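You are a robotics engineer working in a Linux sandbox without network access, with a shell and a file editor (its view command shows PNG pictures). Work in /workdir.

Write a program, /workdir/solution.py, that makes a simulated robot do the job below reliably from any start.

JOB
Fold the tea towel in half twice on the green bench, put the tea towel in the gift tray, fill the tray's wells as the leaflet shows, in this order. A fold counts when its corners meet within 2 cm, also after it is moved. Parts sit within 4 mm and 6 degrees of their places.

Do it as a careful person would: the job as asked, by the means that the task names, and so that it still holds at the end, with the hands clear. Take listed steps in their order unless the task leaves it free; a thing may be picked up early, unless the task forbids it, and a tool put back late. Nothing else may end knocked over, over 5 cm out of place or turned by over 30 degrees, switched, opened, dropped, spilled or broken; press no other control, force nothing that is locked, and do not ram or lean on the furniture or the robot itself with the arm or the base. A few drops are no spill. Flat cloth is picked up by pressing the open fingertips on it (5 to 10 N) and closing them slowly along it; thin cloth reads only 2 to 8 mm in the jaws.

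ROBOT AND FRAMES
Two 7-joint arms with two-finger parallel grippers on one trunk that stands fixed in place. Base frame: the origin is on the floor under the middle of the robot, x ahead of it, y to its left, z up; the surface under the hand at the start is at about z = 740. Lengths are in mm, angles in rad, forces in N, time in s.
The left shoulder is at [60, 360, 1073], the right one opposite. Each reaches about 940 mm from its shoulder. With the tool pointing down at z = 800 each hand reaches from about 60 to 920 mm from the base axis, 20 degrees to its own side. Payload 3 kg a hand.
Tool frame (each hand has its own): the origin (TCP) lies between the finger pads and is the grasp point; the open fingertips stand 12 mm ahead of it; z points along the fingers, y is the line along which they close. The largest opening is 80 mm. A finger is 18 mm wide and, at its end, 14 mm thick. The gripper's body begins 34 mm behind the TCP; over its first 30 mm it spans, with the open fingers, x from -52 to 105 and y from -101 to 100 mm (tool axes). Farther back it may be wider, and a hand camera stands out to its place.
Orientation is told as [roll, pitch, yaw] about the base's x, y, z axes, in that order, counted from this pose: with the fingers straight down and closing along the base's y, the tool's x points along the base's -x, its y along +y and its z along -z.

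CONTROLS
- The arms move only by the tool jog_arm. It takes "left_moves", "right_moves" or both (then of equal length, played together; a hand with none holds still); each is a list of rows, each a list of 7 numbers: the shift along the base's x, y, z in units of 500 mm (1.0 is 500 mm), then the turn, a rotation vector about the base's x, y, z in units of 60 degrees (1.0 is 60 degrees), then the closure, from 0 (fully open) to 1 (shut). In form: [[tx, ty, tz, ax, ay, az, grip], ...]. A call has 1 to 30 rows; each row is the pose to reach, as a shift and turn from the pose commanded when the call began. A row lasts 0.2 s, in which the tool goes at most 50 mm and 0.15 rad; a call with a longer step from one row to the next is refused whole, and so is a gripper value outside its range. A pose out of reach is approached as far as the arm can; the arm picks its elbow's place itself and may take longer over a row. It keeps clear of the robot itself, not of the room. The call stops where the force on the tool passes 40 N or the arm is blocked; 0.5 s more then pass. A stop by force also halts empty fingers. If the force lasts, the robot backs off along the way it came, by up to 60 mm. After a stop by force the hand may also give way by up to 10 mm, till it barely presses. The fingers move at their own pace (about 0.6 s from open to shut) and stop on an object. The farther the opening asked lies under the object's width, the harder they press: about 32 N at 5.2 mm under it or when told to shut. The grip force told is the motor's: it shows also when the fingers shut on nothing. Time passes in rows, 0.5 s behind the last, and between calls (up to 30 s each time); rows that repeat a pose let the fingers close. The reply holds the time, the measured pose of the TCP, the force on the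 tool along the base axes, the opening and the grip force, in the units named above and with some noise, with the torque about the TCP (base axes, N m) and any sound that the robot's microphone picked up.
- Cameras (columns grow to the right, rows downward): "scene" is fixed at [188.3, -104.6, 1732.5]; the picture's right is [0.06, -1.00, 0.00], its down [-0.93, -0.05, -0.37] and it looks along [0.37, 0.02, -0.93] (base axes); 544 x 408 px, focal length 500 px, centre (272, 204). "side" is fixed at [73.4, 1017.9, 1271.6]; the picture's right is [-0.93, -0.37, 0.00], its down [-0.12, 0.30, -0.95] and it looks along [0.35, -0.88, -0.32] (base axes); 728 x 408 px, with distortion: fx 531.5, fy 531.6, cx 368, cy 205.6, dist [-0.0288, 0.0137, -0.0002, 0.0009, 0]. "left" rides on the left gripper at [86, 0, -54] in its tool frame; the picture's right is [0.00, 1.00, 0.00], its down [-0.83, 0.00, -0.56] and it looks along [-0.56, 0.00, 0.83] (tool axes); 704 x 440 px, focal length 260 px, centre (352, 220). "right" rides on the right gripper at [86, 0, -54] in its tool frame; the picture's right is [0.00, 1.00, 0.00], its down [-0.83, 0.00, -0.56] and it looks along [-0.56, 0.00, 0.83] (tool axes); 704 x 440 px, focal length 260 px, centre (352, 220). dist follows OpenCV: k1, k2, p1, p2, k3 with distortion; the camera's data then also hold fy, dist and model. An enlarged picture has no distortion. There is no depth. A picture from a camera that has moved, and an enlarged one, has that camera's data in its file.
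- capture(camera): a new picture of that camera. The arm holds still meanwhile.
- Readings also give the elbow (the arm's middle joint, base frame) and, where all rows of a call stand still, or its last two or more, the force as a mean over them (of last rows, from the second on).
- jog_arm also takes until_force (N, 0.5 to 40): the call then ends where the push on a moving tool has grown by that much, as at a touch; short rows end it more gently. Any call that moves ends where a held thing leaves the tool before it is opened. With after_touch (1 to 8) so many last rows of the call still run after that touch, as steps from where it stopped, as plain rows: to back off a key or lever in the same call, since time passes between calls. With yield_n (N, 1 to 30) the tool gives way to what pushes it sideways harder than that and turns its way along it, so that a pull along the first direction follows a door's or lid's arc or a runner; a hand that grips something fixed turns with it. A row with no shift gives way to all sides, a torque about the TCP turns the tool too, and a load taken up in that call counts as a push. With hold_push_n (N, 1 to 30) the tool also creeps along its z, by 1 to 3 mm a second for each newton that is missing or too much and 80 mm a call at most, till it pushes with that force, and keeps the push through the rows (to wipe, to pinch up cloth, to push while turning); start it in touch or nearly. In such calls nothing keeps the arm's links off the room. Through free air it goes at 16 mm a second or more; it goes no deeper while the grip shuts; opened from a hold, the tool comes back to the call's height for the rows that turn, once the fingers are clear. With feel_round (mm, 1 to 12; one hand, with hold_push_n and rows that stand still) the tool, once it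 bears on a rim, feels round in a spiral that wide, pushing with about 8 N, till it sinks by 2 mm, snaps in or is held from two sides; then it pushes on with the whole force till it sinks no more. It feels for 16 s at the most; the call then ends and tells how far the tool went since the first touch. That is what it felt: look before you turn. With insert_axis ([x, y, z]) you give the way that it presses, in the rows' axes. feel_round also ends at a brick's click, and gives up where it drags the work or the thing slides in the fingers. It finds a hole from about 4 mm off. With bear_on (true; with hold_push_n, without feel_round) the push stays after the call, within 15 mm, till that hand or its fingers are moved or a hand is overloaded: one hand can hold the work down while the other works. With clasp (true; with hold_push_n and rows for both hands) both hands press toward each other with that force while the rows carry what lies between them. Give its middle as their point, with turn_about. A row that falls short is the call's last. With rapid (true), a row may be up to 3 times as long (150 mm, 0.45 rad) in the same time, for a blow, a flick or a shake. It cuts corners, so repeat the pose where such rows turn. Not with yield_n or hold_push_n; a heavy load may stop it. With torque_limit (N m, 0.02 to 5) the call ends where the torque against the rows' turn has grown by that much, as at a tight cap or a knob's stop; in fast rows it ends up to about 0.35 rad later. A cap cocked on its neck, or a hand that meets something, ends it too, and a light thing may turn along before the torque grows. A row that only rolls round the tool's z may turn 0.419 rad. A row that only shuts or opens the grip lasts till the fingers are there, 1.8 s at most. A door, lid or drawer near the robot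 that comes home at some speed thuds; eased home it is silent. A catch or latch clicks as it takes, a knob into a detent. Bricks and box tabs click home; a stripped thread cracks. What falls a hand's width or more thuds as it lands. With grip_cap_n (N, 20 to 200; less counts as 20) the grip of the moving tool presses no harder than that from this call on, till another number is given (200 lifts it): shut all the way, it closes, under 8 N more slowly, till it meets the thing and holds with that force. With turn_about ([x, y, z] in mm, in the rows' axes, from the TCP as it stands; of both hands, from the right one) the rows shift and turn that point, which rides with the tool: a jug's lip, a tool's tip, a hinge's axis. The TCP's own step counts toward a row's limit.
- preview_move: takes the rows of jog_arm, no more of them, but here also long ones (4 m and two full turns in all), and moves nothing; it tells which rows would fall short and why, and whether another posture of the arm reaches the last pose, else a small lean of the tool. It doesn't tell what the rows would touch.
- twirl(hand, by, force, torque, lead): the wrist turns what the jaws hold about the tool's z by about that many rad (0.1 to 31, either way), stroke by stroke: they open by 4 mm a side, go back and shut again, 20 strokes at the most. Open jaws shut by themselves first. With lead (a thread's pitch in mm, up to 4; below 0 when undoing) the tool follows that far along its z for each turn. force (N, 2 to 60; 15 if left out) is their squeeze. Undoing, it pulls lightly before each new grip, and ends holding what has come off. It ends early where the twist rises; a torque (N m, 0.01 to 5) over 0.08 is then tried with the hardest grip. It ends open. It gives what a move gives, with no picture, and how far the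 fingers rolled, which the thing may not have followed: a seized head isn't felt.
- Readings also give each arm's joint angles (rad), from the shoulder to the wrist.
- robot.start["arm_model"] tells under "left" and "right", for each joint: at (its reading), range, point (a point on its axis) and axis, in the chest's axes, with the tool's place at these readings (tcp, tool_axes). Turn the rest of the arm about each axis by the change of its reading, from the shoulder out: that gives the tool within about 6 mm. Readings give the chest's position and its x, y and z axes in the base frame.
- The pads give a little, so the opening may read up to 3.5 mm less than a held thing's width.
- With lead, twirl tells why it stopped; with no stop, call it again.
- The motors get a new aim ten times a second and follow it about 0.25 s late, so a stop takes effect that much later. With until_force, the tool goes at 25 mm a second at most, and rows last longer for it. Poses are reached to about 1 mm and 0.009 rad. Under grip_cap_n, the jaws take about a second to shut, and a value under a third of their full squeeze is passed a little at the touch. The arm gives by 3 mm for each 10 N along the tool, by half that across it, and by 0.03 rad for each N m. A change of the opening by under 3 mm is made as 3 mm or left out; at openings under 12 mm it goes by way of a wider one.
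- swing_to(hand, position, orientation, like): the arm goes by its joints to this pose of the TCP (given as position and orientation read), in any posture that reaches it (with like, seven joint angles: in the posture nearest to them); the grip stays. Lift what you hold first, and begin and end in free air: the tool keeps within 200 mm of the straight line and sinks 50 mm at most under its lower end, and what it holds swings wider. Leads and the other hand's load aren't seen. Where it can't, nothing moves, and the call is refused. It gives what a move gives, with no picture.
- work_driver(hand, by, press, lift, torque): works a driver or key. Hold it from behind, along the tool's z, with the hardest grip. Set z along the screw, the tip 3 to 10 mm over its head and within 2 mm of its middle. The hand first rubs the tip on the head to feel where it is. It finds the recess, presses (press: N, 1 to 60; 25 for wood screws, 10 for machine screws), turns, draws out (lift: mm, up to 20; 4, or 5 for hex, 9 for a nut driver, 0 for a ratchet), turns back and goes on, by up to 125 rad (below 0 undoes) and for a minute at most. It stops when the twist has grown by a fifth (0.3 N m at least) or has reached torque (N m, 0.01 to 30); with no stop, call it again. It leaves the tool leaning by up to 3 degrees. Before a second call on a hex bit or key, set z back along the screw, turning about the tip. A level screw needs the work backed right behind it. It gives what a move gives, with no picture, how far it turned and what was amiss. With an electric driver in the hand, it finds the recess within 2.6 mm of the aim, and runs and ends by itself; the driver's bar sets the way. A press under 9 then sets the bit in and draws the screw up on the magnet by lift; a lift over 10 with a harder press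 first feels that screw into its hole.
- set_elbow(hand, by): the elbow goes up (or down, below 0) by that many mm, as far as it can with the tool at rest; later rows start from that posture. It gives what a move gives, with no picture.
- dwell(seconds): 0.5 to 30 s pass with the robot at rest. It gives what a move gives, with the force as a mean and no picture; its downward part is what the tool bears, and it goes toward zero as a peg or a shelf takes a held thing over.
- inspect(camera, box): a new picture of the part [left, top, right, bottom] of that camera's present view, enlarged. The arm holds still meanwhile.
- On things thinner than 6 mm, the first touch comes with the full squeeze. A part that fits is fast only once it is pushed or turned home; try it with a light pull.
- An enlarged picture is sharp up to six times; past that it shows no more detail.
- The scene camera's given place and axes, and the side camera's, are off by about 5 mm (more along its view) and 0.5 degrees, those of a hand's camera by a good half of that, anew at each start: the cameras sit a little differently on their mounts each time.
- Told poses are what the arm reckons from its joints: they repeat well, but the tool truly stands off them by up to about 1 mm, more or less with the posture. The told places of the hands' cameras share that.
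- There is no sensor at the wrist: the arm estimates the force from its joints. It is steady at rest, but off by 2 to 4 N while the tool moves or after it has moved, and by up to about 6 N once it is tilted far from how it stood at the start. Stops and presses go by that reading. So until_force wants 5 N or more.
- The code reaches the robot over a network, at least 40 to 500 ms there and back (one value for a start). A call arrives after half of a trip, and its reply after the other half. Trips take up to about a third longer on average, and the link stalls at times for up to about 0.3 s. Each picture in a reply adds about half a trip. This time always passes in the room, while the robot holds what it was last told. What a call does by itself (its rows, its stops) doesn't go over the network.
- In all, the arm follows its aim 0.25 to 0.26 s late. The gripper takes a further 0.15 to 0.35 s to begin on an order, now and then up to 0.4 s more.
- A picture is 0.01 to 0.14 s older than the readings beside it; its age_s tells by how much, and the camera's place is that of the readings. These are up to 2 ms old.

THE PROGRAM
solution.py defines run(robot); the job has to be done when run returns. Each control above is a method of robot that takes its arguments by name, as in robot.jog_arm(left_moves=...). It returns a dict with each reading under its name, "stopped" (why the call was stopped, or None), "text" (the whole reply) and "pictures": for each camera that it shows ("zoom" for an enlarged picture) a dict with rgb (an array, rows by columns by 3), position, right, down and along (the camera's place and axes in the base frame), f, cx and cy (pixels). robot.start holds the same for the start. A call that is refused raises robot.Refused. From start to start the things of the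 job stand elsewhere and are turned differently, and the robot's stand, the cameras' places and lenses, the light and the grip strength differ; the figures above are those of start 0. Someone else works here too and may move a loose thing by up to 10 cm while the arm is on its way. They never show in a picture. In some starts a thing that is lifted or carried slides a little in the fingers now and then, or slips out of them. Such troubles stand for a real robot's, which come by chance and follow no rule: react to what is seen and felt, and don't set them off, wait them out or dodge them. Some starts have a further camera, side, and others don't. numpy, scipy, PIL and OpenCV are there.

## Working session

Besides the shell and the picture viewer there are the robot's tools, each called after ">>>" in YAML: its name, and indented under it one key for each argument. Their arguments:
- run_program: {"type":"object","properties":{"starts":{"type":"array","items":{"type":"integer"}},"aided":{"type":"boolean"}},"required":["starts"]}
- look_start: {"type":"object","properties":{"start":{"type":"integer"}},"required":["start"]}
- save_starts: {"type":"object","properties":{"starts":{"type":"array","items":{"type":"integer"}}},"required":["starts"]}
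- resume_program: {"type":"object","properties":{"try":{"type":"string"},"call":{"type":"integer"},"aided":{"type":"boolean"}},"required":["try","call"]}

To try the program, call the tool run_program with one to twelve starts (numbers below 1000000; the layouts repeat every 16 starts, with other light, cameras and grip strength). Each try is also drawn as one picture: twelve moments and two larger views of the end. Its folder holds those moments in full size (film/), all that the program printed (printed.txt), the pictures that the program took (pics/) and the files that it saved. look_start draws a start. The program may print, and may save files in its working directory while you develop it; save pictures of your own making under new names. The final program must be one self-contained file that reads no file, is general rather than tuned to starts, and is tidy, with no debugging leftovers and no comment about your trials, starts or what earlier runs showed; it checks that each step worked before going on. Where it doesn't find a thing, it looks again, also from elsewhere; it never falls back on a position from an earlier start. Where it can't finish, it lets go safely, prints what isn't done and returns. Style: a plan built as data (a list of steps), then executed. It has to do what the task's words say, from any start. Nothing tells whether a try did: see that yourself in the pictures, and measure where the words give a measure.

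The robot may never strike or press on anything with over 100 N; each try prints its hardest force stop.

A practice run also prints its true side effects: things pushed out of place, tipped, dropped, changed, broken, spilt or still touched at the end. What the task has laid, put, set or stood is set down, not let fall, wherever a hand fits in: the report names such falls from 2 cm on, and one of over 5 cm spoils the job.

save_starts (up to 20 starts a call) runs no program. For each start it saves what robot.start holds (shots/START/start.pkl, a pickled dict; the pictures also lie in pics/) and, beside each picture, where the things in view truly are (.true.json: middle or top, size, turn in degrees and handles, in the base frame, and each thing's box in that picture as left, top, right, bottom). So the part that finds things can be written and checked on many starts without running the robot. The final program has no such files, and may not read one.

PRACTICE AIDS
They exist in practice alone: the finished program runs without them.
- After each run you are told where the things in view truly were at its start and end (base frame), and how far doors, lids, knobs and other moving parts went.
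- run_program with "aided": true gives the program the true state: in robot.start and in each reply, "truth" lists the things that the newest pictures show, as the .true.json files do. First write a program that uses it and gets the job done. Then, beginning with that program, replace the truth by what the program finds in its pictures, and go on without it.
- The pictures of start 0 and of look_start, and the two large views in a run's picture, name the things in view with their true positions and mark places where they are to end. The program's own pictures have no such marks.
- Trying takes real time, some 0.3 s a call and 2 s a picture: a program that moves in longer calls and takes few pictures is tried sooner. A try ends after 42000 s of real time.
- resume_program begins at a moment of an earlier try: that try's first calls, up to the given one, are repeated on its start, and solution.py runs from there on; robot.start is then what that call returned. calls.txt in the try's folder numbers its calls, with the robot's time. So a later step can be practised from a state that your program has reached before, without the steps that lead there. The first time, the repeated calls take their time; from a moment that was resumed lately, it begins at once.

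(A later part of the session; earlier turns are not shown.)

```bash
cd /workdir && cat src/b_see.py src/d_cloth.py
```

```text
# ---------------------------------------------------------------- pictures

class Picture:
    """A hand camera's picture, with colours measured against the bench's green."""

    def __init__(self, data, opening=80.0, cast=None, mount=np.zeros(6)):
        self.told = np.array([data[key] for key in ('position', 'right', 'down', 'along')], float)
        self.remount(mount)
        self.f, self.centre = float(data['f']), vec(data['cx'], data['cy'])
        self.rgb = np.asarray(data['rgb'])[..., :3]
        red, green, blue = np.log(cv2.GaussianBlur(self.rgb.astype(np.float32), (0, 0), 0.7) + 5).T
        self.colours = np.stack([(red + green + blue) / 3, green - (red + blue) / 2, blue - red]).T.copy()
        bench = (np.abs(self.colours[..., 1] - 0.21) < 0.08) & (np.abs(self.colours[..., 2] + 0.05) < 0.25)
        if cast is None or bench.mean() > 0.15:
            cast = np.median(self.colours[bench], axis=0) - vec(0, 0.21, 0) if bench.any() else vec(4.6, 0, 0)
        self.cast = cast
        self.colours -= cast.astype(np.float32)
        rows, columns = np.indices(self.rgb.shape[:2])
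        side, low = np.abs(columns - self.centre[0]) / self.f, (rows - self.centre[1]) / self.f
        fingers = (low > 0.27) & (side > opening / 200 - 0.04) & (side < opening / 200 + 0.8 * low)
        self.clear = (~fingers & (low < 0.78)).astype(np.float32)

    def remount(self, mount):
        """Corrects the camera's told place by a shift and a turn in its own axes."""
        self.position = self.told[0] + mount[:3] @ self.told[1:]
        self.axes = Rotation.from_rotvec(mount[3:]).as_matrix() @ self.told[1:]

    def pixels(self, points):
        seen = (np.asarray(points, float) - self.position) @ self.axes.T
        return self.centre + self.f * seen[..., :2] / np.maximum(seen[..., 2:], 1e-3)

    def on_level(self, pixels, z):
        rays = (np.asarray(pixels, float) - self.centre) / self.f @ self.axes[:2] + self.axes[2]
        return (self.position + rays * (z - self.position[2]) / rays[..., 2:])[..., :2]

    def sample(self, xy, z):
        """Lightness, greenness, blueness and visibility at a 2-d array of places."""
        points = np.concatenate([xy, np.broadcast_to(z, xy.shape[:-1])[..., None]], axis=-1)
        at = np.clip(self.pixels(points) - 0.5, -9999, 9999).astype(np.float32)
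        colours = cv2.remap(self.colours, at, None, cv2.INTER_LINEAR)
        return (*colours.transpose(2, 0, 1), cv2.remap(self.clear, at, None, cv2.INTER_LINEAR) > 0.99)


class TopView:
    """A picture redrawn as seen from straight above, on one level."""

    def __init__(self, picture, low, high, z=BENCH + 2, step=2.0):
        self.low, self.step = np.asarray(low, float), step
        self.xy = np.stack(np.meshgrid(np.arange(low[0], high[0], step),
                                       np.arange(low[1], high[1], step), indexing='ij'), axis=-1)
        self.light, self.green, self.blue, self.seen = picture.sample(self.xy, z)

    def disc(self, radius):
        size = 2 * max(1, round(radius / self.step)) + 1
        return cv2.getStructuringElement(cv2.MORPH_ELLIPSE, (size, size))

    def grow(self, mask, by):
        change = cv2.dilate if by > 0 else cv2.erode
        return change(mask.astype(np.uint8), self.disc(abs(by))) > 0

    def at(self, layer, xy):
        index = np.round((np.asarray(xy) - self.low) / self.step).astype(int)
        index = np.clip(index, 0, np.array(layer.shape) - 1)
        return layer[index[..., 0], index[..., 1]]

    def highest(self, layer, radius):
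        return cv2.dilate(layer, self.disc(radius))

    def easiest_track(self, toil, start, end):
        """The places along the way from start to end over which the least toil adds up."""
        index = np.arange(toil.size).reshape(toil.shape)
        places = self.xy.reshape(-1, 2)
        here = np.repeat(index[:-1, 1:-1].ravel(), 4)
        there = here + np.resize([1, toil.shape[1] - 1, toil.shape[1], toil.shape[1] + 1], len(here))
        costs = np.linalg.norm(places[here] - places[there], axis=1) * (toil.flat[here] + toil.flat[there])
        _, onwards = dijkstra(sparse.csr_matrix((costs, (here, there)), shape=(toil.size, toil.size)),
                              directed=False, indices=self.at(index, end), return_predecessors=True)
        track = [self.at(index, start)]
        while onwards[track[-1]] >= 0:
            track.append(onwards[track[-1]])
        return np.array([start, *ndimage.gaussian_filter1d(places[track], 2, axis=0)[1:-1], end])

    def bench(self):
        return self.seen & (np.abs(self.green - 0.21) < 0.09) & (np.abs(self.blue) < 0.2)

    def circles(self, radius):
        """How much of a circle's edge shows around each place: 1 for all the way round."""
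        edges = sum((ndimage.sobel(layer, 0) + 1j * ndimage.sobel(layer, 1)) ** 2
                    for layer in (self.light, 2 * self.green, self.blue)) / (8 * self.step) ** 2
        edges *= self.seen / (np.abs(edges) + 0.02 ** 2)
        steps = np.arange(-round(radius / self.step) - 3, round(radius / self.step) + 4) * self.step
        offsets = steps[:, None] + 1j * steps
        ring = np.exp(-((np.abs(offsets) - radius) / self.step) ** 2)
        return signal.fftconvolve(edges, ring / ring.sum() * np.exp(-2j * np.angle(offsets)), 'same').real

    def share(self, mask, radius):
        """The part of a disc around each place that the mask covers."""
        disc = self.disc(radius).astype(np.float32)
        return cv2.filter2D(mask.astype(np.float32), -1, disc / disc.sum())

    def towel(self):
        """The largest patch that is not green and is crossed by blue stripes."""
        plain = self.seen & (self.green < 0.105) & (self.blue > -0.4)
        white = ndimage.minimum_filter(np.where(plain, self.blue, 9), round(30 / self.step))
        stripes = plain & (self.blue > 0.06) & (self.blue > white + 0.14) & (white < 0.08)
        stripes = self.grow(self.grow(stripes, -1), 1)
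        woven = self.grow(self.grow(stripes, 32), -8)
        patches, count = ndimage.label(self.grow(self.grow(plain & woven, -2), 2))
        if not count:
            return patches > 0
        best = np.argmax(ndimage.sum(stripes, patches, range(1, count + 1))) + 1
        return ndimage.binary_fill_holes(self.grow(self.grow(patches == best, 4), -4))


def find_bench(pictures):
    """The x of the bench's near edge and the y of its left and right edges."""
    views = [TopView(p, (100, -1000), (1000, 1000), BENCH, 4.0) for p in pictures]
    patches, count = ndimage.label(views[0].grow(np.any([v.bench() for v in views], axis=0), -4))
    if not count:
        raise Trouble('the green bench is not in view')
    top = patches == np.argmax(np.bincount(patches.ravel())[1:]) + 1
    x, y = views[0].xy[:, 0, 0], views[0].xy[0, :, 1]
    near = np.median(x[top.argmax(axis=0)][top.any(axis=0)]) + 8
    front = top[(x > near + 20) & (x < near + 250)]
    return near, np.median(y[::-1][front[:, ::-1].argmax(axis=1)]) - 4, np.median(y[front.argmax(axis=1)]) + 2


def find_mount(sightings, z):
    """The camera's correction that makes all sightings (picture, pixel) of each mark agree."""
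    def misfit(mount):
        gaps = [mount / np.repeat([8.0, 0.015], 3)]
        for mark in sightings:
            for picture, _ in mark:
                picture.remount(mount)
            places = np.array([picture.on_level(pixel, z) for picture, pixel in mark])
            gaps.append((places - places.mean(axis=0)).ravel())
        return np.concatenate(gaps)

    return optimize.least_squares(misfit, np.zeros(6), x_scale=np.repeat([1, 0.002], 3), loss='soft_l1').x


# ---------------------------------------------------------------- the towel's outline

LONG, SHORT = 450.0, 320.0      # the towel's sides
TWO_SHEETS = 1.65               # the least that a pleat reads in the jaws
CHECK = 39.0                    # from stripe to stripe


class Outline:
    """The towel's silhouette on the bench."""

    def __init__(self, view):
        self.view, self.mask = view, np.pad(view.towel()[1:-1, 1:-1], 1)
        self.points = view.xy[self.mask]
        if len(self.points) * view.step ** 2 < 1200:
            raise Trouble('the towel is not in view')
        self.area = len(self.points) * view.step ** 2
        self.depth = ndimage.distance_transform_edt(self.mask) * view.step
        self.middle = self.points.mean(axis=0)

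    def thickest(self):
        score = self.depth[self.mask] - 0.3 * np.linalg.norm(self.points - self.middle, axis=1)
        return self.points[np.argmax(score)]

    def tip(self, outwards, around=None, within=90.0):
        """The sharp point that reaches farthest outwards, and the way into the cloth from it."""
        angle = 2 * math.pi * self.view.share(self.mask, 40)
        rim = self.mask & (self.depth < 1.5 * self.view.step)
        if around is not None:
            rim &= np.linalg.norm(self.view.xy - around, axis=-1) < within
        if rim.sum() < 10:
            raise Trouble('no corner of the towel is where it should lie')
        score = self.view.xy[rim] @ outwards - 70 * np.maximum(angle[rim], 1.2) - 25 * angle[rim]
        tip = self.view.xy[rim][np.argmax(score)]
        close = self.points[np.linalg.norm(self.points - tip, axis=1) < 70]
        return tip, unit(close.mean(axis=0) - tip)

    def fill(self, tip, radius=45.0):
        """The angle that the cloth takes up around a tip."""
        close = np.linalg.norm(self.points - tip, axis=1) < radius
        return 2 * close.sum() * self.view.step ** 2 / radius ** 2

    def cross_section(self, spot, direction):
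        """The middle and half the width of the cloth along a line through spot."""
        steps = np.arange(70.0)
        runs = [np.argmin(np.append(self.view.at(self.mask, spot + side * steps[:, None] * direction), False))
                for side in (1, -1)]
        return spot + direction * np.clip((runs[0] - runs[1]) / 2, -15, 15), sum(runs) / 2

    def edges(self, spot, direction, band=30.0):
        """The two places where a band through spot leaves the cloth, the one ahead last."""
        steps = np.arange(-LONG, LONG, 0.5)
        lines = spot + np.linspace(-band / 2, band / 2, 15)[:, None, None] * across(direction)
        inside = self.view.at(self.mask, lines + steps[:, None] * direction)
        if not inside.any(axis=1).all():
            raise Trouble('the towel does not lie as expected')
        return (spot + steps[inside.argmax(axis=1)].mean() * direction,
                spot + steps[::-1][inside[:, ::-1].argmax(axis=1)].mean() * direction)

    def weave(self, spot, radius=50.0):
        """The direction of the stripes around a spot, up to a quarter turn."""
        offsets = self.view.xy - spot
        weights = np.exp(-2 * (offsets ** 2).sum(axis=-1) / radius ** 2) * (self.depth > 4)
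        close = weights > 0.02
        if close.sum() < 50:
            raise Trouble('the towel does not lie as expected')
        blue = weights[close] * (self.view.blue[close] - np.average(self.view.blue[close], weights=weights[close]))
        angles = np.arange(90) * math.pi / 90
        waves = np.exp(2j * math.pi / CHECK * offsets[close] @ [np.cos(angles), np.sin(angles)])
        return angles[np.argmax(np.abs(blue @ waves).reshape(2, 45).sum(axis=0))]

    def box(self):
        """Middle, long axis (pointing left), length and width of the box around it."""
        middle, (a, b), degrees = cv2.minAreaRect(self.points.astype(np.float32))
        angle = math.radians(degrees) + (0 if a >= b else math.pi / 2)
        return vec(*middle), heading(nearest_turn(angle, math.pi / 2, math.pi)), max(a, b), min(a, b)

    def spine(self):
        """The right and the left end of the line that runs midway between its long edges."""
        middle, axis, length, _ = self.box()
        right, left = (np.mean(self.edges(middle + out * (length / 2 - 50), across(axis)), axis=0)
                       for out in (-axis, axis))
        return np.array(self.edges(right, unit(left - right)))

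    def corner(self, outwards, around=None):
        """The middle of what reaches farthest outwards, be it sharp or blunt."""
        points = self.points if around is None else self.points[np.linalg.norm(self.points - around, axis=1) < 80]
        if len(points) < 50:
            raise Trouble('no corner of the towel is where it should lie')
        return points[points @ outwards > (points @ outwards).max() - 3].mean(axis=0)

    def bisectors(self):
        """Out through the near right, near left, far left and far right corner."""
        axis = self.box()[1]
        return [unit(a * axis + b * across(axis)) for a, b in ((-1, 1), (1, 1), (1, -1), (-1, -1))]

    def corners(self):
        return np.array([self.corner(outwards) for outwards in self.bisectors()])

    def bluntness(self, corner):
        """Below zero for a corner that lies open, above it for one that is turned up or under."""
        return self.fill(corner, 30) - 2.22

    def lies_flat(self):
        """Whether it lies across the bench with its full sides and diagonals and with square corners."""
        corners = self.corners()
        sides = np.linalg.norm(corners - np.roll(corners, -1, axis=0), axis=1)
        diagonals = np.linalg.norm(corners[:2] - corners[2:], axis=1)
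        return (self.area > 0.99 * LONG * SHORT and abs(self.box()[1][0]) < 0.3
                and np.abs(sides - (LONG, SHORT, LONG, SHORT) - 2).max() < 11.5
                and diagonals.mean() > math.hypot(LONG, SHORT) - 6.5
                and max(map(self.bluntness, corners)) < 0)

    def whole(self):
        """Whether the picture goes on all round the towel."""
        return (self.view.grow(self.mask, 6) & ~self.view.seen).sum() * self.view.step ** 2 < 300
```

```bash
cd /workdir && cat exp/dbg.py exp/common.py exp/zig.py exp/w1.py exp/y7.py mk.sh pv.sh
```

```text
import traceback
class Spy:
    """development only: logs every call"""
    def __init__(s,robot):
        s.r=robot; s.Refused=robot.Refused; s.t=0; s.start=robot.start; s.n=0; s.log=open('log.txt','w'); s.cor=None; s.T={}; s.note(robot.start,'start')
    def note(s,l,name):
        f=lambda v:'['+' '.join(f'{x:.0f}' for x in v)+']'
        st=[x.name for x in traceback.extract_stack()[4:-2] if x.name not in('jog','move','go','call','run','picture','<lambda>','g','real_run')]
        t=f"{s.n} {name} {'>'.join(st[-3:])}"
        s.t=l.get('time',s.t)
        if 'time' in l: t+=f" t={l['time']:.0f} {l['stopped'] or ''}"+''.join(f" | {h[0]} {f(l[h+'_position'])} F{f(l[h+'_ft_force'])} w{l[h+'_width']} J{','.join(f'{x:.1f}' for x in np.array(l[h+'_joint angles'])[[0,1,2,4,6]])}" for h in ('left','right'))
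        if 'out of reach' in l.get('text',''): t+=' REACH '+' '.join(x for x in l['text'].split('\n') if 'out of reach' in x)[:200]
        tt={}
        for th in l.get('truth',[]) or []:
            tt.setdefault(th['name'],[]).append(th)
            if th['name']=='tea towel':
                c=np.array(th['own_corners'])
                if s.cor is None or np.abs(c-s.cor).max()>1: t+='\n      '+' '.join(f(x) for x in c)+f" open {th['lies_open']} top {th['top_z']}"
                s.cor=c; s.open=th['lies_open']
        s.T.update(tt)
        s.log.write(t+'\n'); s.log.flush()
    def __getattr__(s,name):
        def call(**k):
            s.n+=1; l=getattr(s.r,name)(**k); s.note(l,name); return l
        return call
    def say(s,tag):
        c=s.cor
        t=f"#{s.n} {tag} open {s.open} z{c[:,2].astype(int)-740} sides {[round(norm(c[i]-c[(i+1)%4])) for i in range(4)]} diag {round(norm(c[0]-c[2]))} {round(norm(c[1]-c[3]))}"
        print(t); s.log.write(t+'\n'); s.log.flush()
def spy_views(robot,t):
    views=[]; pic=t.cell.picture; last={}
    def picture(h): last['p']=pic(h); return last['p']
    t.cell.picture=picture
    def keep(o,tag):
        p=last['p']; m=o.box()[0]; v=TopView(p,m-(200,265),m+(200,265),step=2.0)
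        at=(p.pixels(np.dstack([v.xy,np.full(v.xy.shape[:2],742)]))-0.5).clip(-9999,9999).astype(np.float32)
        im=np.clip(cv2.remap(np.ascontiguousarray(p.rgb),at,None,cv2.INTER_LINEAR)*1.2,0,255).astype(np.uint8)[:200,:265].copy()
        if robot.cor is not None:
            for c in robot.cor: i=(c[:2]-v.low)/2; cv2.circle(im,(int(i[1]),int(i[0])),3,(255,0,0),-1)
        im=np.ascontiguousarray(im[::-1,::-1]); cv2.putText(im,f'#{robot.n} {tag}',(3,12),0,0.42,(255,255,0)); views.append(im)
        cv2.imwrite('views.png',np.hstack(views)[...,::-1])
    return keep
class Enough(BaseException): pass
def flat(robot):
    c=robot.cor; i=np.argsort(c[:,0]); n=c[i[:2]][np.argsort(c[i[:2],1])]; f=c[i[2:]][np.argsort(c[i[2:],1])]; d=lambda a,b:norm((a-b)[:2])
    return f"N{450-d(*n):.0f} F{450-d(*f):.0f} R{320-d(n[0],f[0]):.0f} L{320-d(n[1],f[1]):.0f} z{(np.r_[n[:,2],f[:,2]]-741).astype(int).tolist()}".replace(', ',',')
def gap(robot):
    c=robot.cor; d=np.sort(np.linalg.norm(c[:,None]-c[None],axis=-1)[np.triu_indices(4,1)])
    if d[-1]>200: o=c[np.argsort(c[:,1])]; return f"GAPS {d[0]:.0f} {d[1]:.0f} "+' '.join(str((q[np.argmax(q[:,2])]-q[np.argmin(q[:,2])]).round().astype(int).tolist()) for q in (o[:2],o[2:])).replace(', ',',')
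    o=c[np.argsort(c[:,2])]; return f"GAP {d[-1]:.0f} "+str((o-vec(*c.mean(0)[:2],740)).round().astype(int).tolist()).replace(', ',',')
def hook(obj,name,before=None,after=None):
    f=getattr(obj,name)
    def g(*a,**k):
        if before: before(*a,**k)
        r=f(*a,**k)
        if after: after(r,*a,**k)
        return r
    setattr(obj,name,g)
def spied(robot,cap=1e9):
    """development only: logs the steps against the truth"""
    robot=Spy(robot); global print
    print=lambda *a:(robot.log.write(f'## #{robot.n} {robot.t:.0f}s '+' '.join(str(x) for x in a).replace('\n','').replace('array','')+'\n'),robot.log.flush())
    np.set_printoptions(precision=1,suppress=True); S={'last':'start'}
    def keep(t,o,tag):
        S['keep'](o,tag)
    def init(r,t,*a): S['keep']=spy_views(robot,t)
    hook(Towel,'__init__',after=init)
    true=lambda f:f(robot) if robot.cor is not None else ''
    def found(o,t):
        _,_,L,W=o.box(); print(f"{S['last']} {L:.0f}x{W:.0f} a{o.area/1440:.0f} k{max(o.fill(c,30) for c in o.corners()):.1f}".replace(', ',','),true(flat),'FLAT'*bool(o.lies_flat())); keep(t,o,S['last'])
        if robot.t>cap: raise Enough
    hook(Towel,'find',after=found)
    for n in 'open_out','turn_over','lay_afresh','fetch','smooth','open_dog_ears': hook(Spreader,n,before=lambda *a,n=n:S.update(last=n))
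    hook(Spreader,'draw_diagonal',after=lambda r,*a:print(f' diag {r:.0f}'))
    def sized(j,fold,*a):
        S['last']=fold[4:]; print(fold[4:],np.round(j.outline.box()[2:]),true(gap),true(lambda r:r.T["tea towel"][0]["top_z"]-740)); keep(j.towel,j.outline,fold[4:])
    hook(Job,'check_size',before=sized)
    hook(Towel,'over_the_edge',before=lambda t,*a:print(' pleats',[t.arms.width(h) for h in HANDS]))
    hook(Towel,'stretch_and_lay',before=lambda t,*a:print(' pleats',[t.arms.width(h) for h in HANDS]))
    hook(Towel,'take_hold',after=lambda r,t,h,*a,**k:print(' gath',[round(t.gathered[x]) for x in h]))
    hook(Packer,'lower',after=lambda r,k,*a:print(f' lower {k.errand.part.kind.name} {r:.1f} up{k.errand.way[:,2].max()-k.errand.pick[2]:.0f}'))
    hook(Packer,'survey',after=lambda r,k:len(r.parts)==4 or print('survey only',[p.kind.name for p in r.parts]))
    return robot,S,true
def resumed(robot,near,by,cap=1e9):
    robot,S,true=spied(robot,cap); j=Job(robot); c=j.cell; c.near,c.left_edge,c.right_edge=near,by+640,by-640; c.arms.opening.update(left=80,right=80)
    T=Tray.__new__(Tray); T.strip=vec(near+170,by-382); T.along=vec(1,0); T.compartment=T.strip+(0,139); T.wells=[T.strip+(1.5-i)*WELL_PITCH*T.along for i in range(4)]
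    j.tray=T; j.towel=Towel(c,T); j.spreader,j.folder=Spreader(j.towel),Folder(j.towel)
    return robot,j,true
SIDE56=None
def side(robot,xyz,half,cam=None):
    d=cam or SIDE56; v=np.asarray(xyz,float)-d['position']; z=v@d['along']; u=d['cx']+d['f']*(v@d['right'])/z; w=d['cy']+d['f']*(v@d['down'])/z; h=d['f']*half/z
    try: robot.inspect(camera='side',box=[max(0,int(u-h*1.4)),max(0,int(w-h)),min(727,int(u+h*1.4)),min(407,int(w+h))])
    except robot.Refused as e: print('side',e)
def rel(robot,T,tag):
    """corners in the frame of the hands: ahead of their line, and outwards of the nearer / left hand"""
    l,r=(T.arms.measured(h)[:2] for h in HANDS); u=unit(l-r); c=robot.cor; wide=norm(l-r)>250
    out=[[(q[:2]-l)@-across(u),max((q[:2]-l)@u,(r-q[:2])@u) if wide else (q[:2]-l)@u,q[2]-740] for q in c]
    print(' ',tag,str(np.round(out).astype(int).tolist()).replace(', ',','),'top',int(robot.T['tea towel'][0]['top_z']-740))
def watch(robot):
    hook(Towel,'land',before=lambda t,*a:rel(robot,t,'pleated'),after=lambda r,t,*a:rel(robot,t,'landed'))
    hook(Towel,'check_hold',before=lambda t,*a:rel(robot,t,'held'))
SIDE56={'position': [194.1, 699.7, 1229.0], 'right': [-0.8881, -0.4597, 0.0], 'down': [-0.1921, 0.3712, -0.9085], 'along': [0.4176, -0.8068, -0.4179], 'f': 484.0, 'cx': 368.0, 'cy': 205.6}
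def take_edge(T, outline, out, flap, inset, opening, lean=0.0, sink=7):
    middle, axis, length, width = outline.box()
    along, size = (axis, length) if abs(axis @ out) < 0.7 else (across(axis), width)
    along = along * math.copysign(1, across(along) @ out)
    spots = []
    for s in -along, along:
        on_line = outline.edges(middle + s * (size / 2 - 50), across(along))[1] - flap * across(along)
        spots.append(outline.edges(on_line, s)[1] - inset * s)
    pair = Pair.through(*spots, lean); pair = pair._replace(angle=nearest_turn(pair.angle, math.pi/2))
    wide = pair._replace(angle=np.clip(pair.angle, 0.9, math.pi-0.9), span=max(pair.span, 220))
    T.cell.travel(opening=opening, **wide.poses(200))
    T.follow(pair.poses(100), pair.poses(20), pair.poses(8), rest=1)
    rel(T.arms.robot,T,'before')
    T.take_hold(HANDS, sink); print(' pleats',[T.arms.width(h) for h in HANDS]); rel(T.arms.robot,T,'pleated')
    return pair
def zoom(T,box=(172,130,532,390)):
    for h in HANDS: T.arms.robot.inspect(camera=h,box=list(box))
def zigzag(T, pair, base, length, flap, opening):
    robot=T.arms.robot; near=flap+opening/2; H=length-near+12
    c=robot.cor; free=(c[:,:2]-pair.middle)@pair.ahead>100
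    T.follow(pair.poses(H*0.6, H*0.3), base.poses(H+30,-25), step=35, rest=5, within=25); T.check_hold(*HANDS); rel(robot,T,'hanging'); zoom(T,(232,60,472,240))
    T.follow(base.poses(H+12,-20), base.poses(H-28,80), base.poses(H-110,160)); rel(robot,T,'landed')
    T.follow(base.poses(H-length/2,length/2+15), base.poses(55,near+52), step=30); rel(robot,T,'back'); zoom(T,(0,0,704,440))
    c=robot.cor[:,:2]; f=c[free]; u=heading(base.angle); h=c[~free]; now=base.middle+(near+52)*base.ahead
    if norm(f[0]-f[1])>100:
        f=f[np.argsort(f@u)]; t=Pair.through(*f,pair.lean); t=t._replace(span=pair.span,angle=nearest_turn(t.angle,base.angle))
    else: t=base._replace(middle=f.mean(0)-u*((h.mean(0)-now)@u))
    print(' target',t.middle-base.middle,round(t.angle-base.angle,3))
    T.follow(t.poses(26,near+18), t.poses(14,near+4), step=20); rel(robot,T,'down')
    T.unpleat({hand:-(opening/2+4)*t.ahead for hand in HANDS}); rel(robot,T,'done'); T.part(t)
def seen(robot,T,xy,tag,true):
    o=T.overview(xy); print(tag,np.round(o.box()[2:]),true(gap),robot.T['tea towel'][0]['top_z']-740); side(robot,[*o.middle,745],150); return o
def gather(T, tips, d=24, opening=66, lean=0.0, press=False, flipcam={}):
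    """tips: hand -> (xy, outwards); the camera is on the tip's side"""
    A=T.arms; st={}
    for h,(tip,out) in tips.items():
        yaw=nearest_turn(angle_of(out if h in flipcam else -out),easy_yaw(h,tip)); st[h]=pose(tip-d*out,TOUCH+5+7*lean,yaw,-out*lean); A.opening[h]=opening
    T.cell.travel(**st)
    if press: T.pleat(list(tips),4)
    else:
        A.move(step=2,rest=1,**{h:shifted(st[h],dz=-4) for h in tips}); print(' F',[A.force(h)[2] for h in tips]); A.set_jaws(0,*tips)
    print(' widths',[A.width(h) for h in tips])
def tiprel(robot,T,idx,tag):
    out=[]
    for h,i in idx.items():
        p=T.arms.measured(h); v=robot.cor[i]-p[:3]; out.append([round(v[:2]@-heading(p[3])),round(v[:2]@across(heading(p[3]))),round(robot.cor[i][2]-740)])
    print(' ',tag,out)
def closeups(robot,T,places,yaws=None):
    T.cell.travel(**{h:T.cell.viewpoint(h,xy,150,(yaws or {}).get(h,0),0.67) for h,xy in places.items()})
    for h in places: robot.inspect(camera=h,box=[212,120,492,320])
def brief(robot,T,tag):
    l,r=(T.arms.measured(h)[:2] for h in HANDS); u=unit(l-r); c=robot.cor[robot.order]
    a=(c[:,:2]-l)@-across(u); s=(c[:,:2]-l)@u; s=np.where(s<-norm(l-r)/2,s+norm(l-r),s); f=lambda v:','.join(f'{x:.0f}' for x in v)
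    print(' ',tag,'a',f(a),' s',f(s),' z',f(c[:,2]-740))
def true_pair(robot,T,o,fold,inset,lean,ahead=0.0):
    """hands on the middle line that runs along x, from the truth"""
    c=robot.cor; i=np.argsort(c[:,1]); R,L=i[:2],i[2:]
    if fold==1:
        R=R[np.argsort(c[R,0])]; L=L[np.argsort(c[L,0])]; n,f=((c[R]+c[L])/2)[:,:2]; robot.order=[L[0],R[0],L[1],R[1]]; robot.top=set(R)
    else:
        top=getattr(robot,'top',None) or {R[np.argmax(c[R,2])],L[np.argmax(c[L,2])]}
        f=c[:,:2].mean(0); u=unit(c[L,:2].mean(0)-c[R,:2].mean(0)); m=o.box()[0]; w=-across(u)
        mids=[np.mean(o.edges(m+k*70*w,u),axis=0) for k in(-1,1)]; e=o.edges(f,unit(mids[1]-mids[0])); n,f=(e[0],f) if norm(e[0]-f)>norm(e[1]-f) else (f,e[1])
        robot.order=sorted(L,key=lambda k:k not in top)+sorted(R,key=lambda k:k in top)
    d=unit(f-n); return Pair.through(n+inset[0]*d,f-inset[1]*d,lean,ahead)
LAYOUTS=[(230,50),(280,100),(280,0),(330,100),(330,-50),(380,100),(380,0),(430,50),(430,-50),(430,-100)]
def preview(robot,A,stations,show=False):
    import re
    m={h+'_moves':[[*map(float,(s[h][:3]-A.aim[h][:3])/500),*map(float,Rotation.from_matrix(tool_axes(s[h])@tool_axes(A.aim[h]).T).as_rotvec()/(math.pi/3)),1.0] for s in stations] for h in HANDS}
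    try: t=robot.preview_move(**m)['text']
    except robot.Refused as e: return 'REF '+str(e)[:150]
    if show: print(t[:700])
    if 'short' not in t: return 'ok'
    return ' '.join(x[:230] for x in t.split('\n') if 'short' in x)
def peek(robot,T,xy,yaws=(0,-0.8,-1.57),hand='left'):
    for yaw in yaws:
        T.cell.travel(opening=80,**{hand:pose(xy-20*heading(yaw),TOUCH+25,yaw,0.35*heading(yaw))})
        u,v=T.cell.picture(hand).pixels([*xy,746]); robot.inspect(camera=hand,box=[int(u-120),int(v-75),int(u+120),min(439,int(v+75))])
real_run=run
def run(robot):
    robot,S,true=spied(robot,1150)
    def shots(j,xy,tag):
        c=j.cell; c.travel(left=c.rest_pose('left'),right=c.viewpoint('right',xy,230,0,0.67)); c.picture('right'); robot.inspect(camera='right',box=[177,80,527,300]); print(tag,true(gap))
    hook(Folder,'put_in_tray',before=lambda f,o,t:shots(f,o.middle,'SHOT'),after=lambda r,f,o,t:shots(f,t.compartment,'TRAY'))
    try: real_run(robot)
    except Enough: print('enough')
    except Exception: print('CRASH',traceback.format_exc()[-600:])
def hems(self, hand):
    here = self.arms.aim[hand]
    ahead, aside = np.arange(5.0, 40.0), np.arange(70.0, 185.0, 0.5)
    picture, reaches = self.cell.picture(hand), []
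    for side in across(heading(here[3])), -across(heading(here[3])):
        xy = here[:2] + ahead[:, None, None] * heading(here[3]) + aside[:, None] * side
        _, green, _, seen = picture.sample(xy, BENCH + 3)
        reaches.append(np.median(aside[np.argmax(seen & (green > 0.105), axis=1)]))
    return np.array(reaches)
def run(robot):
    Q=dict(near=380,by=0,order=[1,2,3,0],inset=24,off=0,lean=0.25,rows=5,push=9,first=0,op=80,again=0,end=1); Q.update(PAR); globals().update({k.upper()+'_':v for k,v in Q.items()})
    robot,j,true=resumed(robot,NEAR_,BY_); T=j.towel; c=j.cell; A=c.arms; F=j.folder; robot.order=ORDER_; print(PAR)
    try:
        p=F.middle_line(T.outline('right'),24,LEAN_); u=heading(p.angle)
        p=p._replace(middle=p.middle+OFF_*p.ahead+u*(INSET_-24)/2,span=p.span-(INSET_-24))
        T.come_down(p,OP_); C=robot.cor.copy()
        def dr(): d=(robot.cor-C)[robot.order]; return ','.join(f'{x:.0f}' for x in d[:,1]*(1,1,-1,-1))
        def shot(): robot.inspect(camera='right',box=[252,245,452,385])
        def close(hands,o=OP_):
            A.move(step=4,opening=o,**{h:at_height(A.aim[h],TOUCH+3.5) for h in hands})
            T.press({h:[(vec(0,0),o*f) for f in np.linspace(1,0,ROWS_+1)[1:]] for h in hands},PUSH_)
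        if FIRST_:
            A.move(right=at_height(A.aim['right'],TOUCH+25))
            close(['left']); A.move(step=10,rest=2,left=at_height(A.aim['left'],TOUCH+FIRST_)); print(' first',dr()); robot.inspect(camera='right',box=[212,160,492,400])
            close(['right']); A.move(step=8,rest=2,right=p.poses(22)['right'])
        else:
            close(HANDS); shot()
            if AGAIN_:
                T.follow(p.poses(9)); A.set_jaws(AGAIN_,*HANDS); print(' open',dr()); shot(); close(HANDS,AGAIN_)
            T.follow(p.poses(22),step=8,rest=2)
        print(' small',dr(),[A.width(h) for h in HANDS]); shot()
        T.follow(p.poses(170),step=30,rest=2); brief(robot,T,'hang')
        if END_:
            T.over_the_edge(p, F.place[1] + 230, SHORT / 2 - 30); z=robot.cor[robot.order,2]; print(' edge',z[3]-z)
            bend = ((110, 260), 1.5), ((180, 270), 1.1), ((218, 245), 0.6), ((220, 195), 0.15), ((195, 125), 0.0)
            T.draw_in(*(p.at(*F.place + shift, angle) for shift, angle in bend)); q=robot.cor[robot.order]; print(' end y',q[:,1]-q[3,1],'x',q[:,0]-q[3,0],'z',q[:,2]-740,true(gap)[:6])
    except Exception: print('CRASH',traceback.format_exc()[-240:])
#!/bin/bash
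cd /workdir; cat src/[a-y]_*.py exp/dbg.py exp/common.py exp/zig.py exp/$1.py > solution.py; python -m pyflakes solution.py 2>/dev/null || python -m py_compile solution.py; date
#!/bin/bash
cd /workdir; ./mk.sh $1 >/dev/null; echo "$2" >> solution.py
```

```bash
cd /workdir && cat lg.sh ln.sh fs.sh lay.py; ./fs.sh 107 | cut -c1-220 | head -30; ls tries 2>/dev/null | tail -3; ls; nproc
```

```text
#!/bin/bash
# lg.sh run [starts...]
cd /workdir; r=$1; shift; ds=$(ls -d runs/${r}_start*); [ $# -gt 0 ] && ds=$(for s in "$@"; do echo runs/${r}_start$s; done)
for d in $ds; do echo "= ${d##*start}"; grep '^##' $d/log.txt | cut -c4-${W:-150} | sed -e 's/While spreading the towel: /! /; s/the towel //; s/lay_afresh/LAY/; s/turn_over/TURN/; s/open_out/OPEN/' | awk '/ diag /{d=d" d"$4;next} / pleats \[/{d=d" p"$4$5;next} / gath /{d=d" g"$4$5;next} {sub(/ [0-9]+s/,"");print $0 d; d=""}'; done
#!/bin/bash
# ln.sh run_start from to [hand]
awk -v a=$2 -v b=$3 '$1+0>=a && $1+0<=b && $1 ~ /^[0-9]+$/' runs/$1/log.txt | sed -E 's/jog_arm //; s/stopped in row ([0-9]+) \(([lr])[a-z]* hand\): /!\1\2 /; s/the force on the tool passed its limit at //; s/\(the readings[^|]*//; s/; the commanded[^|]*//; s/the force on the tool changed by as much as was asked/touch/' | { case "$4" in l) sed -E 's/\| r .*J[-0-9.,]*//';; r) sed -E 's/\| l [^|]*//';; *) cat;; esac; } | cut -c1-${W:-200}
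#!/bin/bash
# fs.sh run : force stops
for d in runs/$1_start*; do grep -E 'stopped in row|stopped' $d/log.txt | grep -v '^##' | grep -v -E 'has grown|left the tool' | sed -E 's/J[-0-9.,]*//g; s/jog_arm //; s/stopped in row/r/' | cut -c1-${W:-210} | head -${N:-3} | sed "s/^/${d##*start}: /"; done
# lay.py run [starts]: per layer (L1..L4) distance of the corner from the hem-end hand through fold 2, offsets in the transfer
import sys,re,glob,numpy as np
for d in sorted(glob.glob(f'runs/{sys.argv[1]}_start*')):
    s=d.split('start')[1]
    if len(sys.argv)>2 and s not in sys.argv[2:]: continue
    rows=[]; c=None
    for l in open(d+'/log.txt'):
        if l.startswith('      ['): c=np.array([x.split() for x in re.findall(r'\[([^]]*)\]',l)],float); rows[-1][3]=c
        elif l[0].isdigit():
            m=re.findall(r'\| [lr] \[([^]]*)\] F\[[^]]*\] w([0-9.]+)',l); rows.append([l.split()[0],l.split()[2] if len(l.split())>2 else '',[(np.array(a.split(),float),b) for a,b in m],c])
    out=''; order=None
    for n,name,h,c in rows:
        if not h: continue
        if name.startswith('fold_once>come_down'): right=set(np.argsort(c[:,1])[:2])
        if name.startswith('fold_again>come_down>follow'):
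            i=np.argsort(c[:,1]); order=sorted(i[:2],key=lambda k:k in right)+sorted(i[2:],key=lambda k:k not in right); out+=f'\n{s} #{n}'; mode=2
        if name.startswith('put_in_tray>come_down>follow'): mode=3; out+=f'\n   T#{n} y{c[:,1].mean()-h[0][0][1]:.0f}'
        if order is None: continue
        q=c[order]; f=lambda v:','.join(f'{x:.0f}' for x in v)
        if mode==2 and re.search('come_down>follow|pleat>press|fold_again>take_hold$|over_the_edge',name): out+=' | '+f(np.linalg.norm(q-h[1][0],axis=1))
        if mode==2 and 'draw_in>part' in name: out+=' => '+f(q[:,1]-q[3,1])+' x'+f(q[:,0]-q[3,0]); mode=0
        if mode==3 and re.search('come_down>follow|pleat>press|tray>take_hold$|put_in_tray>follow',name): out+=' | '+f(q[:,1]-q[3,1])+(f' w{h[0][1]},{h[1][1]}' if name.endswith('take_hold') else '')
        if mode==3 and 'part' in name: mode=0
    print(out.strip('\n'))
60: 43 clear_bench>set_aside>lower t=80 r 3 (right hand): the force on the tool changed by as much as was asked; the commanded pose now lies on the row's line, as far along as the tool got | l [380 660 1080] F[1 -1
60: 65 clear_bench>set_aside>lower t=123 r 3 (right hand): the force on the tool changed by as much as was asked; the commanded pose now lies on the row's line, as far along as the tool got | l [380 660 1080] F[2 -
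60: 87 clear_bench>set_aside>lower t=166 r 3 (right hand): the force on the tool changed by as much as was asked; the commanded pose now lies on the row's line, as far along as the tool got | l [380 660 1080] F[0 -
61: 43 clear_bench>set_aside>lower t=90 r 3 (right hand): the force on the tool changed by as much as was asked; the commanded pose now lies on the row's line, as far along as the tool got | l [379 660 1080] F[0 -1
61: 65 clear_bench>set_aside>lower t=137 r 3 (right hand): the force on the tool changed by as much as was asked; the commanded pose now lies on the row's line, as far along as the tool got | l [380 660 1080] F[-1 
61: 86 clear_bench>set_aside>lower t=184 r 3 (right hand): the force on the tool changed by as much as was asked; the commanded pose now lies on the row's line, as far along as the tool got | l [380 660 1079] F[-1 
62: 43 clear_bench>set_aside>lower t=88 r 3 (right hand): the force on the tool changed by as much as was asked; the commanded pose now lies on the row's line, as far along as the tool got | l [380 660 1080] F[1 2 
62: 65 clear_bench>set_aside>lower t=138 r 3 (right hand): the force on the tool changed by as much as was asked; the commanded pose now lies on the row's line, as far along as the tool got | l [380 660 1080] F[-0 
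62: 87 clear_bench>set_aside>lower t=186 r 3 (right hand): the force on the tool changed by as much as was asked; the commanded pose now lies on the row's line, as far along as the tool got | l [380 660 1080] F[-0 
63: 43 clear_bench>set_aside>lower t=80 r 3 (right hand): the force on the tool changed by as much as was asked; the commanded pose now lies on the row's line, as far along as the tool got | l [380 660 1080] F[0 0 
63: 65 clear_bench>set_aside>lower t=124 r 3 (right hand): the force on the tool changed by as much as was asked; the commanded pose now lies on the row's line, as far along as the tool got | l [380 660 1080] F[1 1
63: 87 clear_bench>set_aside>lower t=166 r 3 (right hand): the force on the tool changed by as much as was asked; the commanded pose now lies on the row's line, as far along as the tool got | l [380 660 1080] F[1 1
64: 43 clear_bench>set_aside>lower t=87 r 3 (right hand): the force on the tool changed by as much as was asked; the commanded pose now lies on the row's line, as far along as the tool got | l [380 660 1080] F[-1 2
64: 65 clear_bench>set_aside>lower t=134 r 3 (right hand): the force on the tool changed by as much as was asked; the commanded pose now lies on the row's line, as far along as the tool got | l [380 660 1080] F[-1 
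64: 98 clear_bench>set_aside>lower t=213 r 3 (right hand): the force on the tool changed by as much as was asked; the commanded pose now lies on the row's line, as far along as the tool got | l [380 660 1080] F[-1 
65: 44 clear_bench>set_aside>lower t=104 r 3 (right hand): the force on the tool changed by as much as was asked; the commanded pose now lies on the row's line, as far along as the tool got | l [380 660 1080] F[0 0
65: 67 clear_bench>set_aside>lower t=161 r 3 (right hand): the force on the tool changed by as much as was asked; the commanded pose now lies on the row's line, as far along as the tool got | l [380 660 1080] F[1 2
65: 90 clear_bench>set_aside>lower t=217 r 3 (right hand): the force on the tool changed by as much as was asked; the commanded pose now lies on the row's line, as far along as the tool got | l [380 660 1080] F[-1 
66: 43 clear_bench>set_aside>lower t=85 r 3 (right hand): the force on the tool changed by as much as was asked; the commanded pose now lies on the row's line, as far along as the tool got | l [380 660 1080] F[-1 -
66: 65 clear_bench>set_aside>lower t=131 r 3 (right hand): the force on the tool changed by as much as was asked; the commanded pose now lies on the row's line, as far along as the tool got | l [380 660 1080] F[-1 
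66: 87 clear_bench>set_aside>lower t=177 r 3 (right hand): the force on the tool changed by as much as was asked; the commanded pose now lies on the row's line, as far along as the tool got | l [380 660 1081] F[-2 
67: 43 clear_bench>set_aside>lower t=96 r 3 (right hand): the force on the tool changed by as much as was asked; the commanded pose now lies on the row's line, as far along as the tool got | l [380 660 1080] F[-0 1
67: 65 clear_bench>set_aside>lower t=145 r 3 (right hand): the force on the tool changed by as much as was asked; the commanded pose now lies on the row's line, as far along as the tool got | l [380 660 1080] F[-1 
67: 87 clear_bench>set_aside>lower t=196 r 3 (right hand): the force on the tool changed by as much as was asked; the commanded pose now lies on the row's line, as far along as the tool got | l [380 660 1081] F[-1 
68: 44 clear_bench>set_aside>lower t=90 r 3 (right hand): the force on the tool changed by as much as was asked; the commanded pose now lies on the row's line, as far along as the tool got | l [380 660 1080] F[-1 -
68: 66 clear_bench>set_aside>lower t=138 r 3 (right hand): the force on the tool changed by as much as was asked; the commanded pose now lies on the row's line, as far along as the tool got | l [380 660 1080] F[-2 
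68: 104 open_out>draw_diagonal>stretch_and_lay t=247 r 12 (left hand): the force on the tool changed by as much as was asked; the commanded pose now lies on the row's line, as far along as the tool got | l [677 591
69: 43 clear_bench>set_aside>lower t=83 r 3 (right hand): the force on the tool changed by as much as was asked; the commanded pose now lies on the row's line, as far along as the tool got | l [380 660 1080] F[1 0 
69: 64 clear_bench>set_aside>lower t=127 r 3 (right hand): the force on the tool changed by as much as was asked; the commanded pose now lies on the row's line, as far along as the tool got | l [380 660 1080] F[1 1
69: 85 clear_bench>set_aside>lower t=172 r 3 (right hand): the force on the tool changed by as much as was asked; the commanded pose now lies on the row's line, as far along as the tool got | l [380 660 1080] F[-2 
__pycache__
circ.py
cl.py
common.py
cv_.py
cz.py
data
dev.py
ed.py
exp
fl.py
fs.sh
k2.py
kin.py
lay.py
lg.sh
lk.py
lk2.py
ln.sh
mk.sh
mock.py
old
pics
pl.py
pv.sh
raw.py
runs
sh.py
shots
show.sh
solution.py
src
start0
th.py
tp.py
tq.py
tq2.py
tv.py
tw.py
two.sh
up.py
v
views.py
zm.py
2
```

```bash
cd /workdir && cat > fs.sh <<'E'
#!/bin/bash
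# fs.sh run : hard force stops
for d in runs/$1_start*; do grep -E 'passed its limit' $d/log.txt | grep -v '^##' | sed -E 's/jog_arm //; s/stopped in row ([0-9]+) \(([lr])[a-z]* hand\): /!\1\2 /; s/the force on the tool passed its limit at //; s/\(the readings[^|]*//; s/; the commanded[^|]*//' | cut -c1-${W:-230} | head -${N:-4} | sed "s/^/${d##*start}: /"; done
E
./fs.sh 107; ./ln.sh 107_start68 186 192 l; grep -A3 -E '^ *(189|190) ' runs/107_start68/calls.txt | cut -c1-300 | head; ls runs/107_start68
```

```text
61: 210 take_hold>pleat>press t=505 !9l 47 N | l [437 429 754] F[-1 -0 3] w2.2 J-0.2,0.4,0.0,-0.1,-1.6 | r [467 46 754] F[-0 -0 0] w2.6 J0.7,0.6,0.1,-0.1,-0.8
64: 356 take_hem>take_hold>pleat t=893 !2l 64 N | l [412 462 755] F[-1 1 2] w45.6 J-0.4,0.3,0.0,-0.3,-1.6 | r [453 68 754] F[-1 -0 1] w45.9 J0.7,0.7,0.2,-0.2,-0.7
64: 357 take_hold>pleat>press t=894 !4l 63 N | l [412 462 754] F[-2 0 1] w45.6 J-0.4,0.3,0.0,-0.3,-1.5 | r [454 69 754] F[1 0 2] w45.9 J0.7,0.7,0.2,-0.2,-0.7
68: 161 take_hold>pleat>press t=399 !9l 66 N | l [385 509 754] F[-6 -3 16] w2.4 J-0.4,0.3,-0.0,0.2,-2.1 | r [391 169 755] F[-1 -1 1] w2.7 J0.6,0.8,0.4,-0.5,-0.3
68: 184 smooth>iron>press t=446 !4l 55 N | l [327 532 754] F[-1 0 4] w0.0 J-0.6,0.3,-0.1,-0.3,-0.4 | r [618 128 754] F[-1 -1 2] w0.0 J0.6,1.1,0.2,-0.2,0.8
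68: 191 take_hold>pleat>press t=460 !5l 60 N | l [402 516 754] F[0 -2 2] w41.0 J-0.4,0.4,-0.0,-0.1,-2.0 | r [400 158 754] F[-2 -1 2] w41.3 J0.7,0.8,0.3,-0.4,-0.3
68: 205 take_hold>pleat>press t=499 !4l 56 N | l [341 504 754] F[-3 -1 0] w45.6 J-0.5,0.3,0.0,0.1,-2.0 | r [366 144 754] F[0 -0 2] w45.6 J0.8,0.7,0.2,-0.3,-0.4
70: 416 take_hold>pleat>press t=1115 !5l 51 N | l [461 471 754] F[-1 2 4] w41.4 J-0.3,0.4,0.0,-0.0,-1.8 | r [471 86 756] F[-1 0 1] w40.8 J0.7,0.7,0.1,-0.1,-0.7
71: 205 take_hold>pleat>press t=498 !5l 58 N | l [403 480 754] F[1 0 2] w37.0 J-0.5,0.4,0.0,-0.5,-1.4 | r [479 102 754] F[1 1 2] w37.0 J0.7,0.7,0.2,-0.2,-0.8
71: 249 take_hold>pleat>press t=605 !5l 59 N | l [376 519 754] F[1 1 1] w36.0 J-0.4,0.3,-0.0,0.3,-2.2 | r [392 122 754] F[0 0 2] w36.8 J0.8,0.7,0.1,-0.2,-0.5
71: 254 take_hold>pleat>press t=617 !5l 61 N | l [377 518 754] F[0 1 0] w43.0 J-0.4,0.3,-0.0,0.3,-2.2 | r [392 122 775] F[0 0 -1] w2.2 J0.8,0.6,0.1,-0.1,-0.5
71: 277 take_hold>pleat>press t=670 !6l 57 N | l [396 528 754] F[3 -1 0] w31.2 J-0.4,0.4,-0.0,0.0,-2.0 | r [416 114 754] F[1 0 1] w30.0 J0.8,0.7,0.1,-0.2,-0.6
186 find>overview>travel t=450  | l [381 660 1081] F[-2 -2 -1] w79.9 J-0.9,-0.3,0.1,0.0,-0.8 
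187 capture find>overview>outline
188 take_hem>come_down>travel t=455  | l [401 516 954] F[-1 -2 0] w54.0 J-0.5,-0.3,0.1,0.0,-2.0 
189 take_hem>come_down>follow t=458  | l [400 516 762] F[-2 -1 -1] w54.0 J-0.5,0.3,0.0,-0.1,-2.0 
190 take_hem>take_hold>pleat t=459  | l [400 516 755] F[-3 -1 -1] w54.0 J-0.5,0.4,0.0,-0.1,-2.0 
191 take_hold>pleat>press t=460 !5l 60 N | l [402 516 754] F[0 -2 2] w41.0 J-0.4,0.4,-0.0,-0.1,-2.0 
192 take_hold>pleat>set_jaws t=466  | l [402 516 754] F[-1 -1 2] w2.7 J-0.4,0.4,-0.0,-0.1,-2.0 
189 457.5 s jog_arm
190 458.6 s jog_arm
191 460.4 s jog_arm
192 466.2 s jog_arm
193 467.9 s jog_arm
calls.txt
film
film.png
log.txt
pics
printed.txt
solution.py
views.png
```

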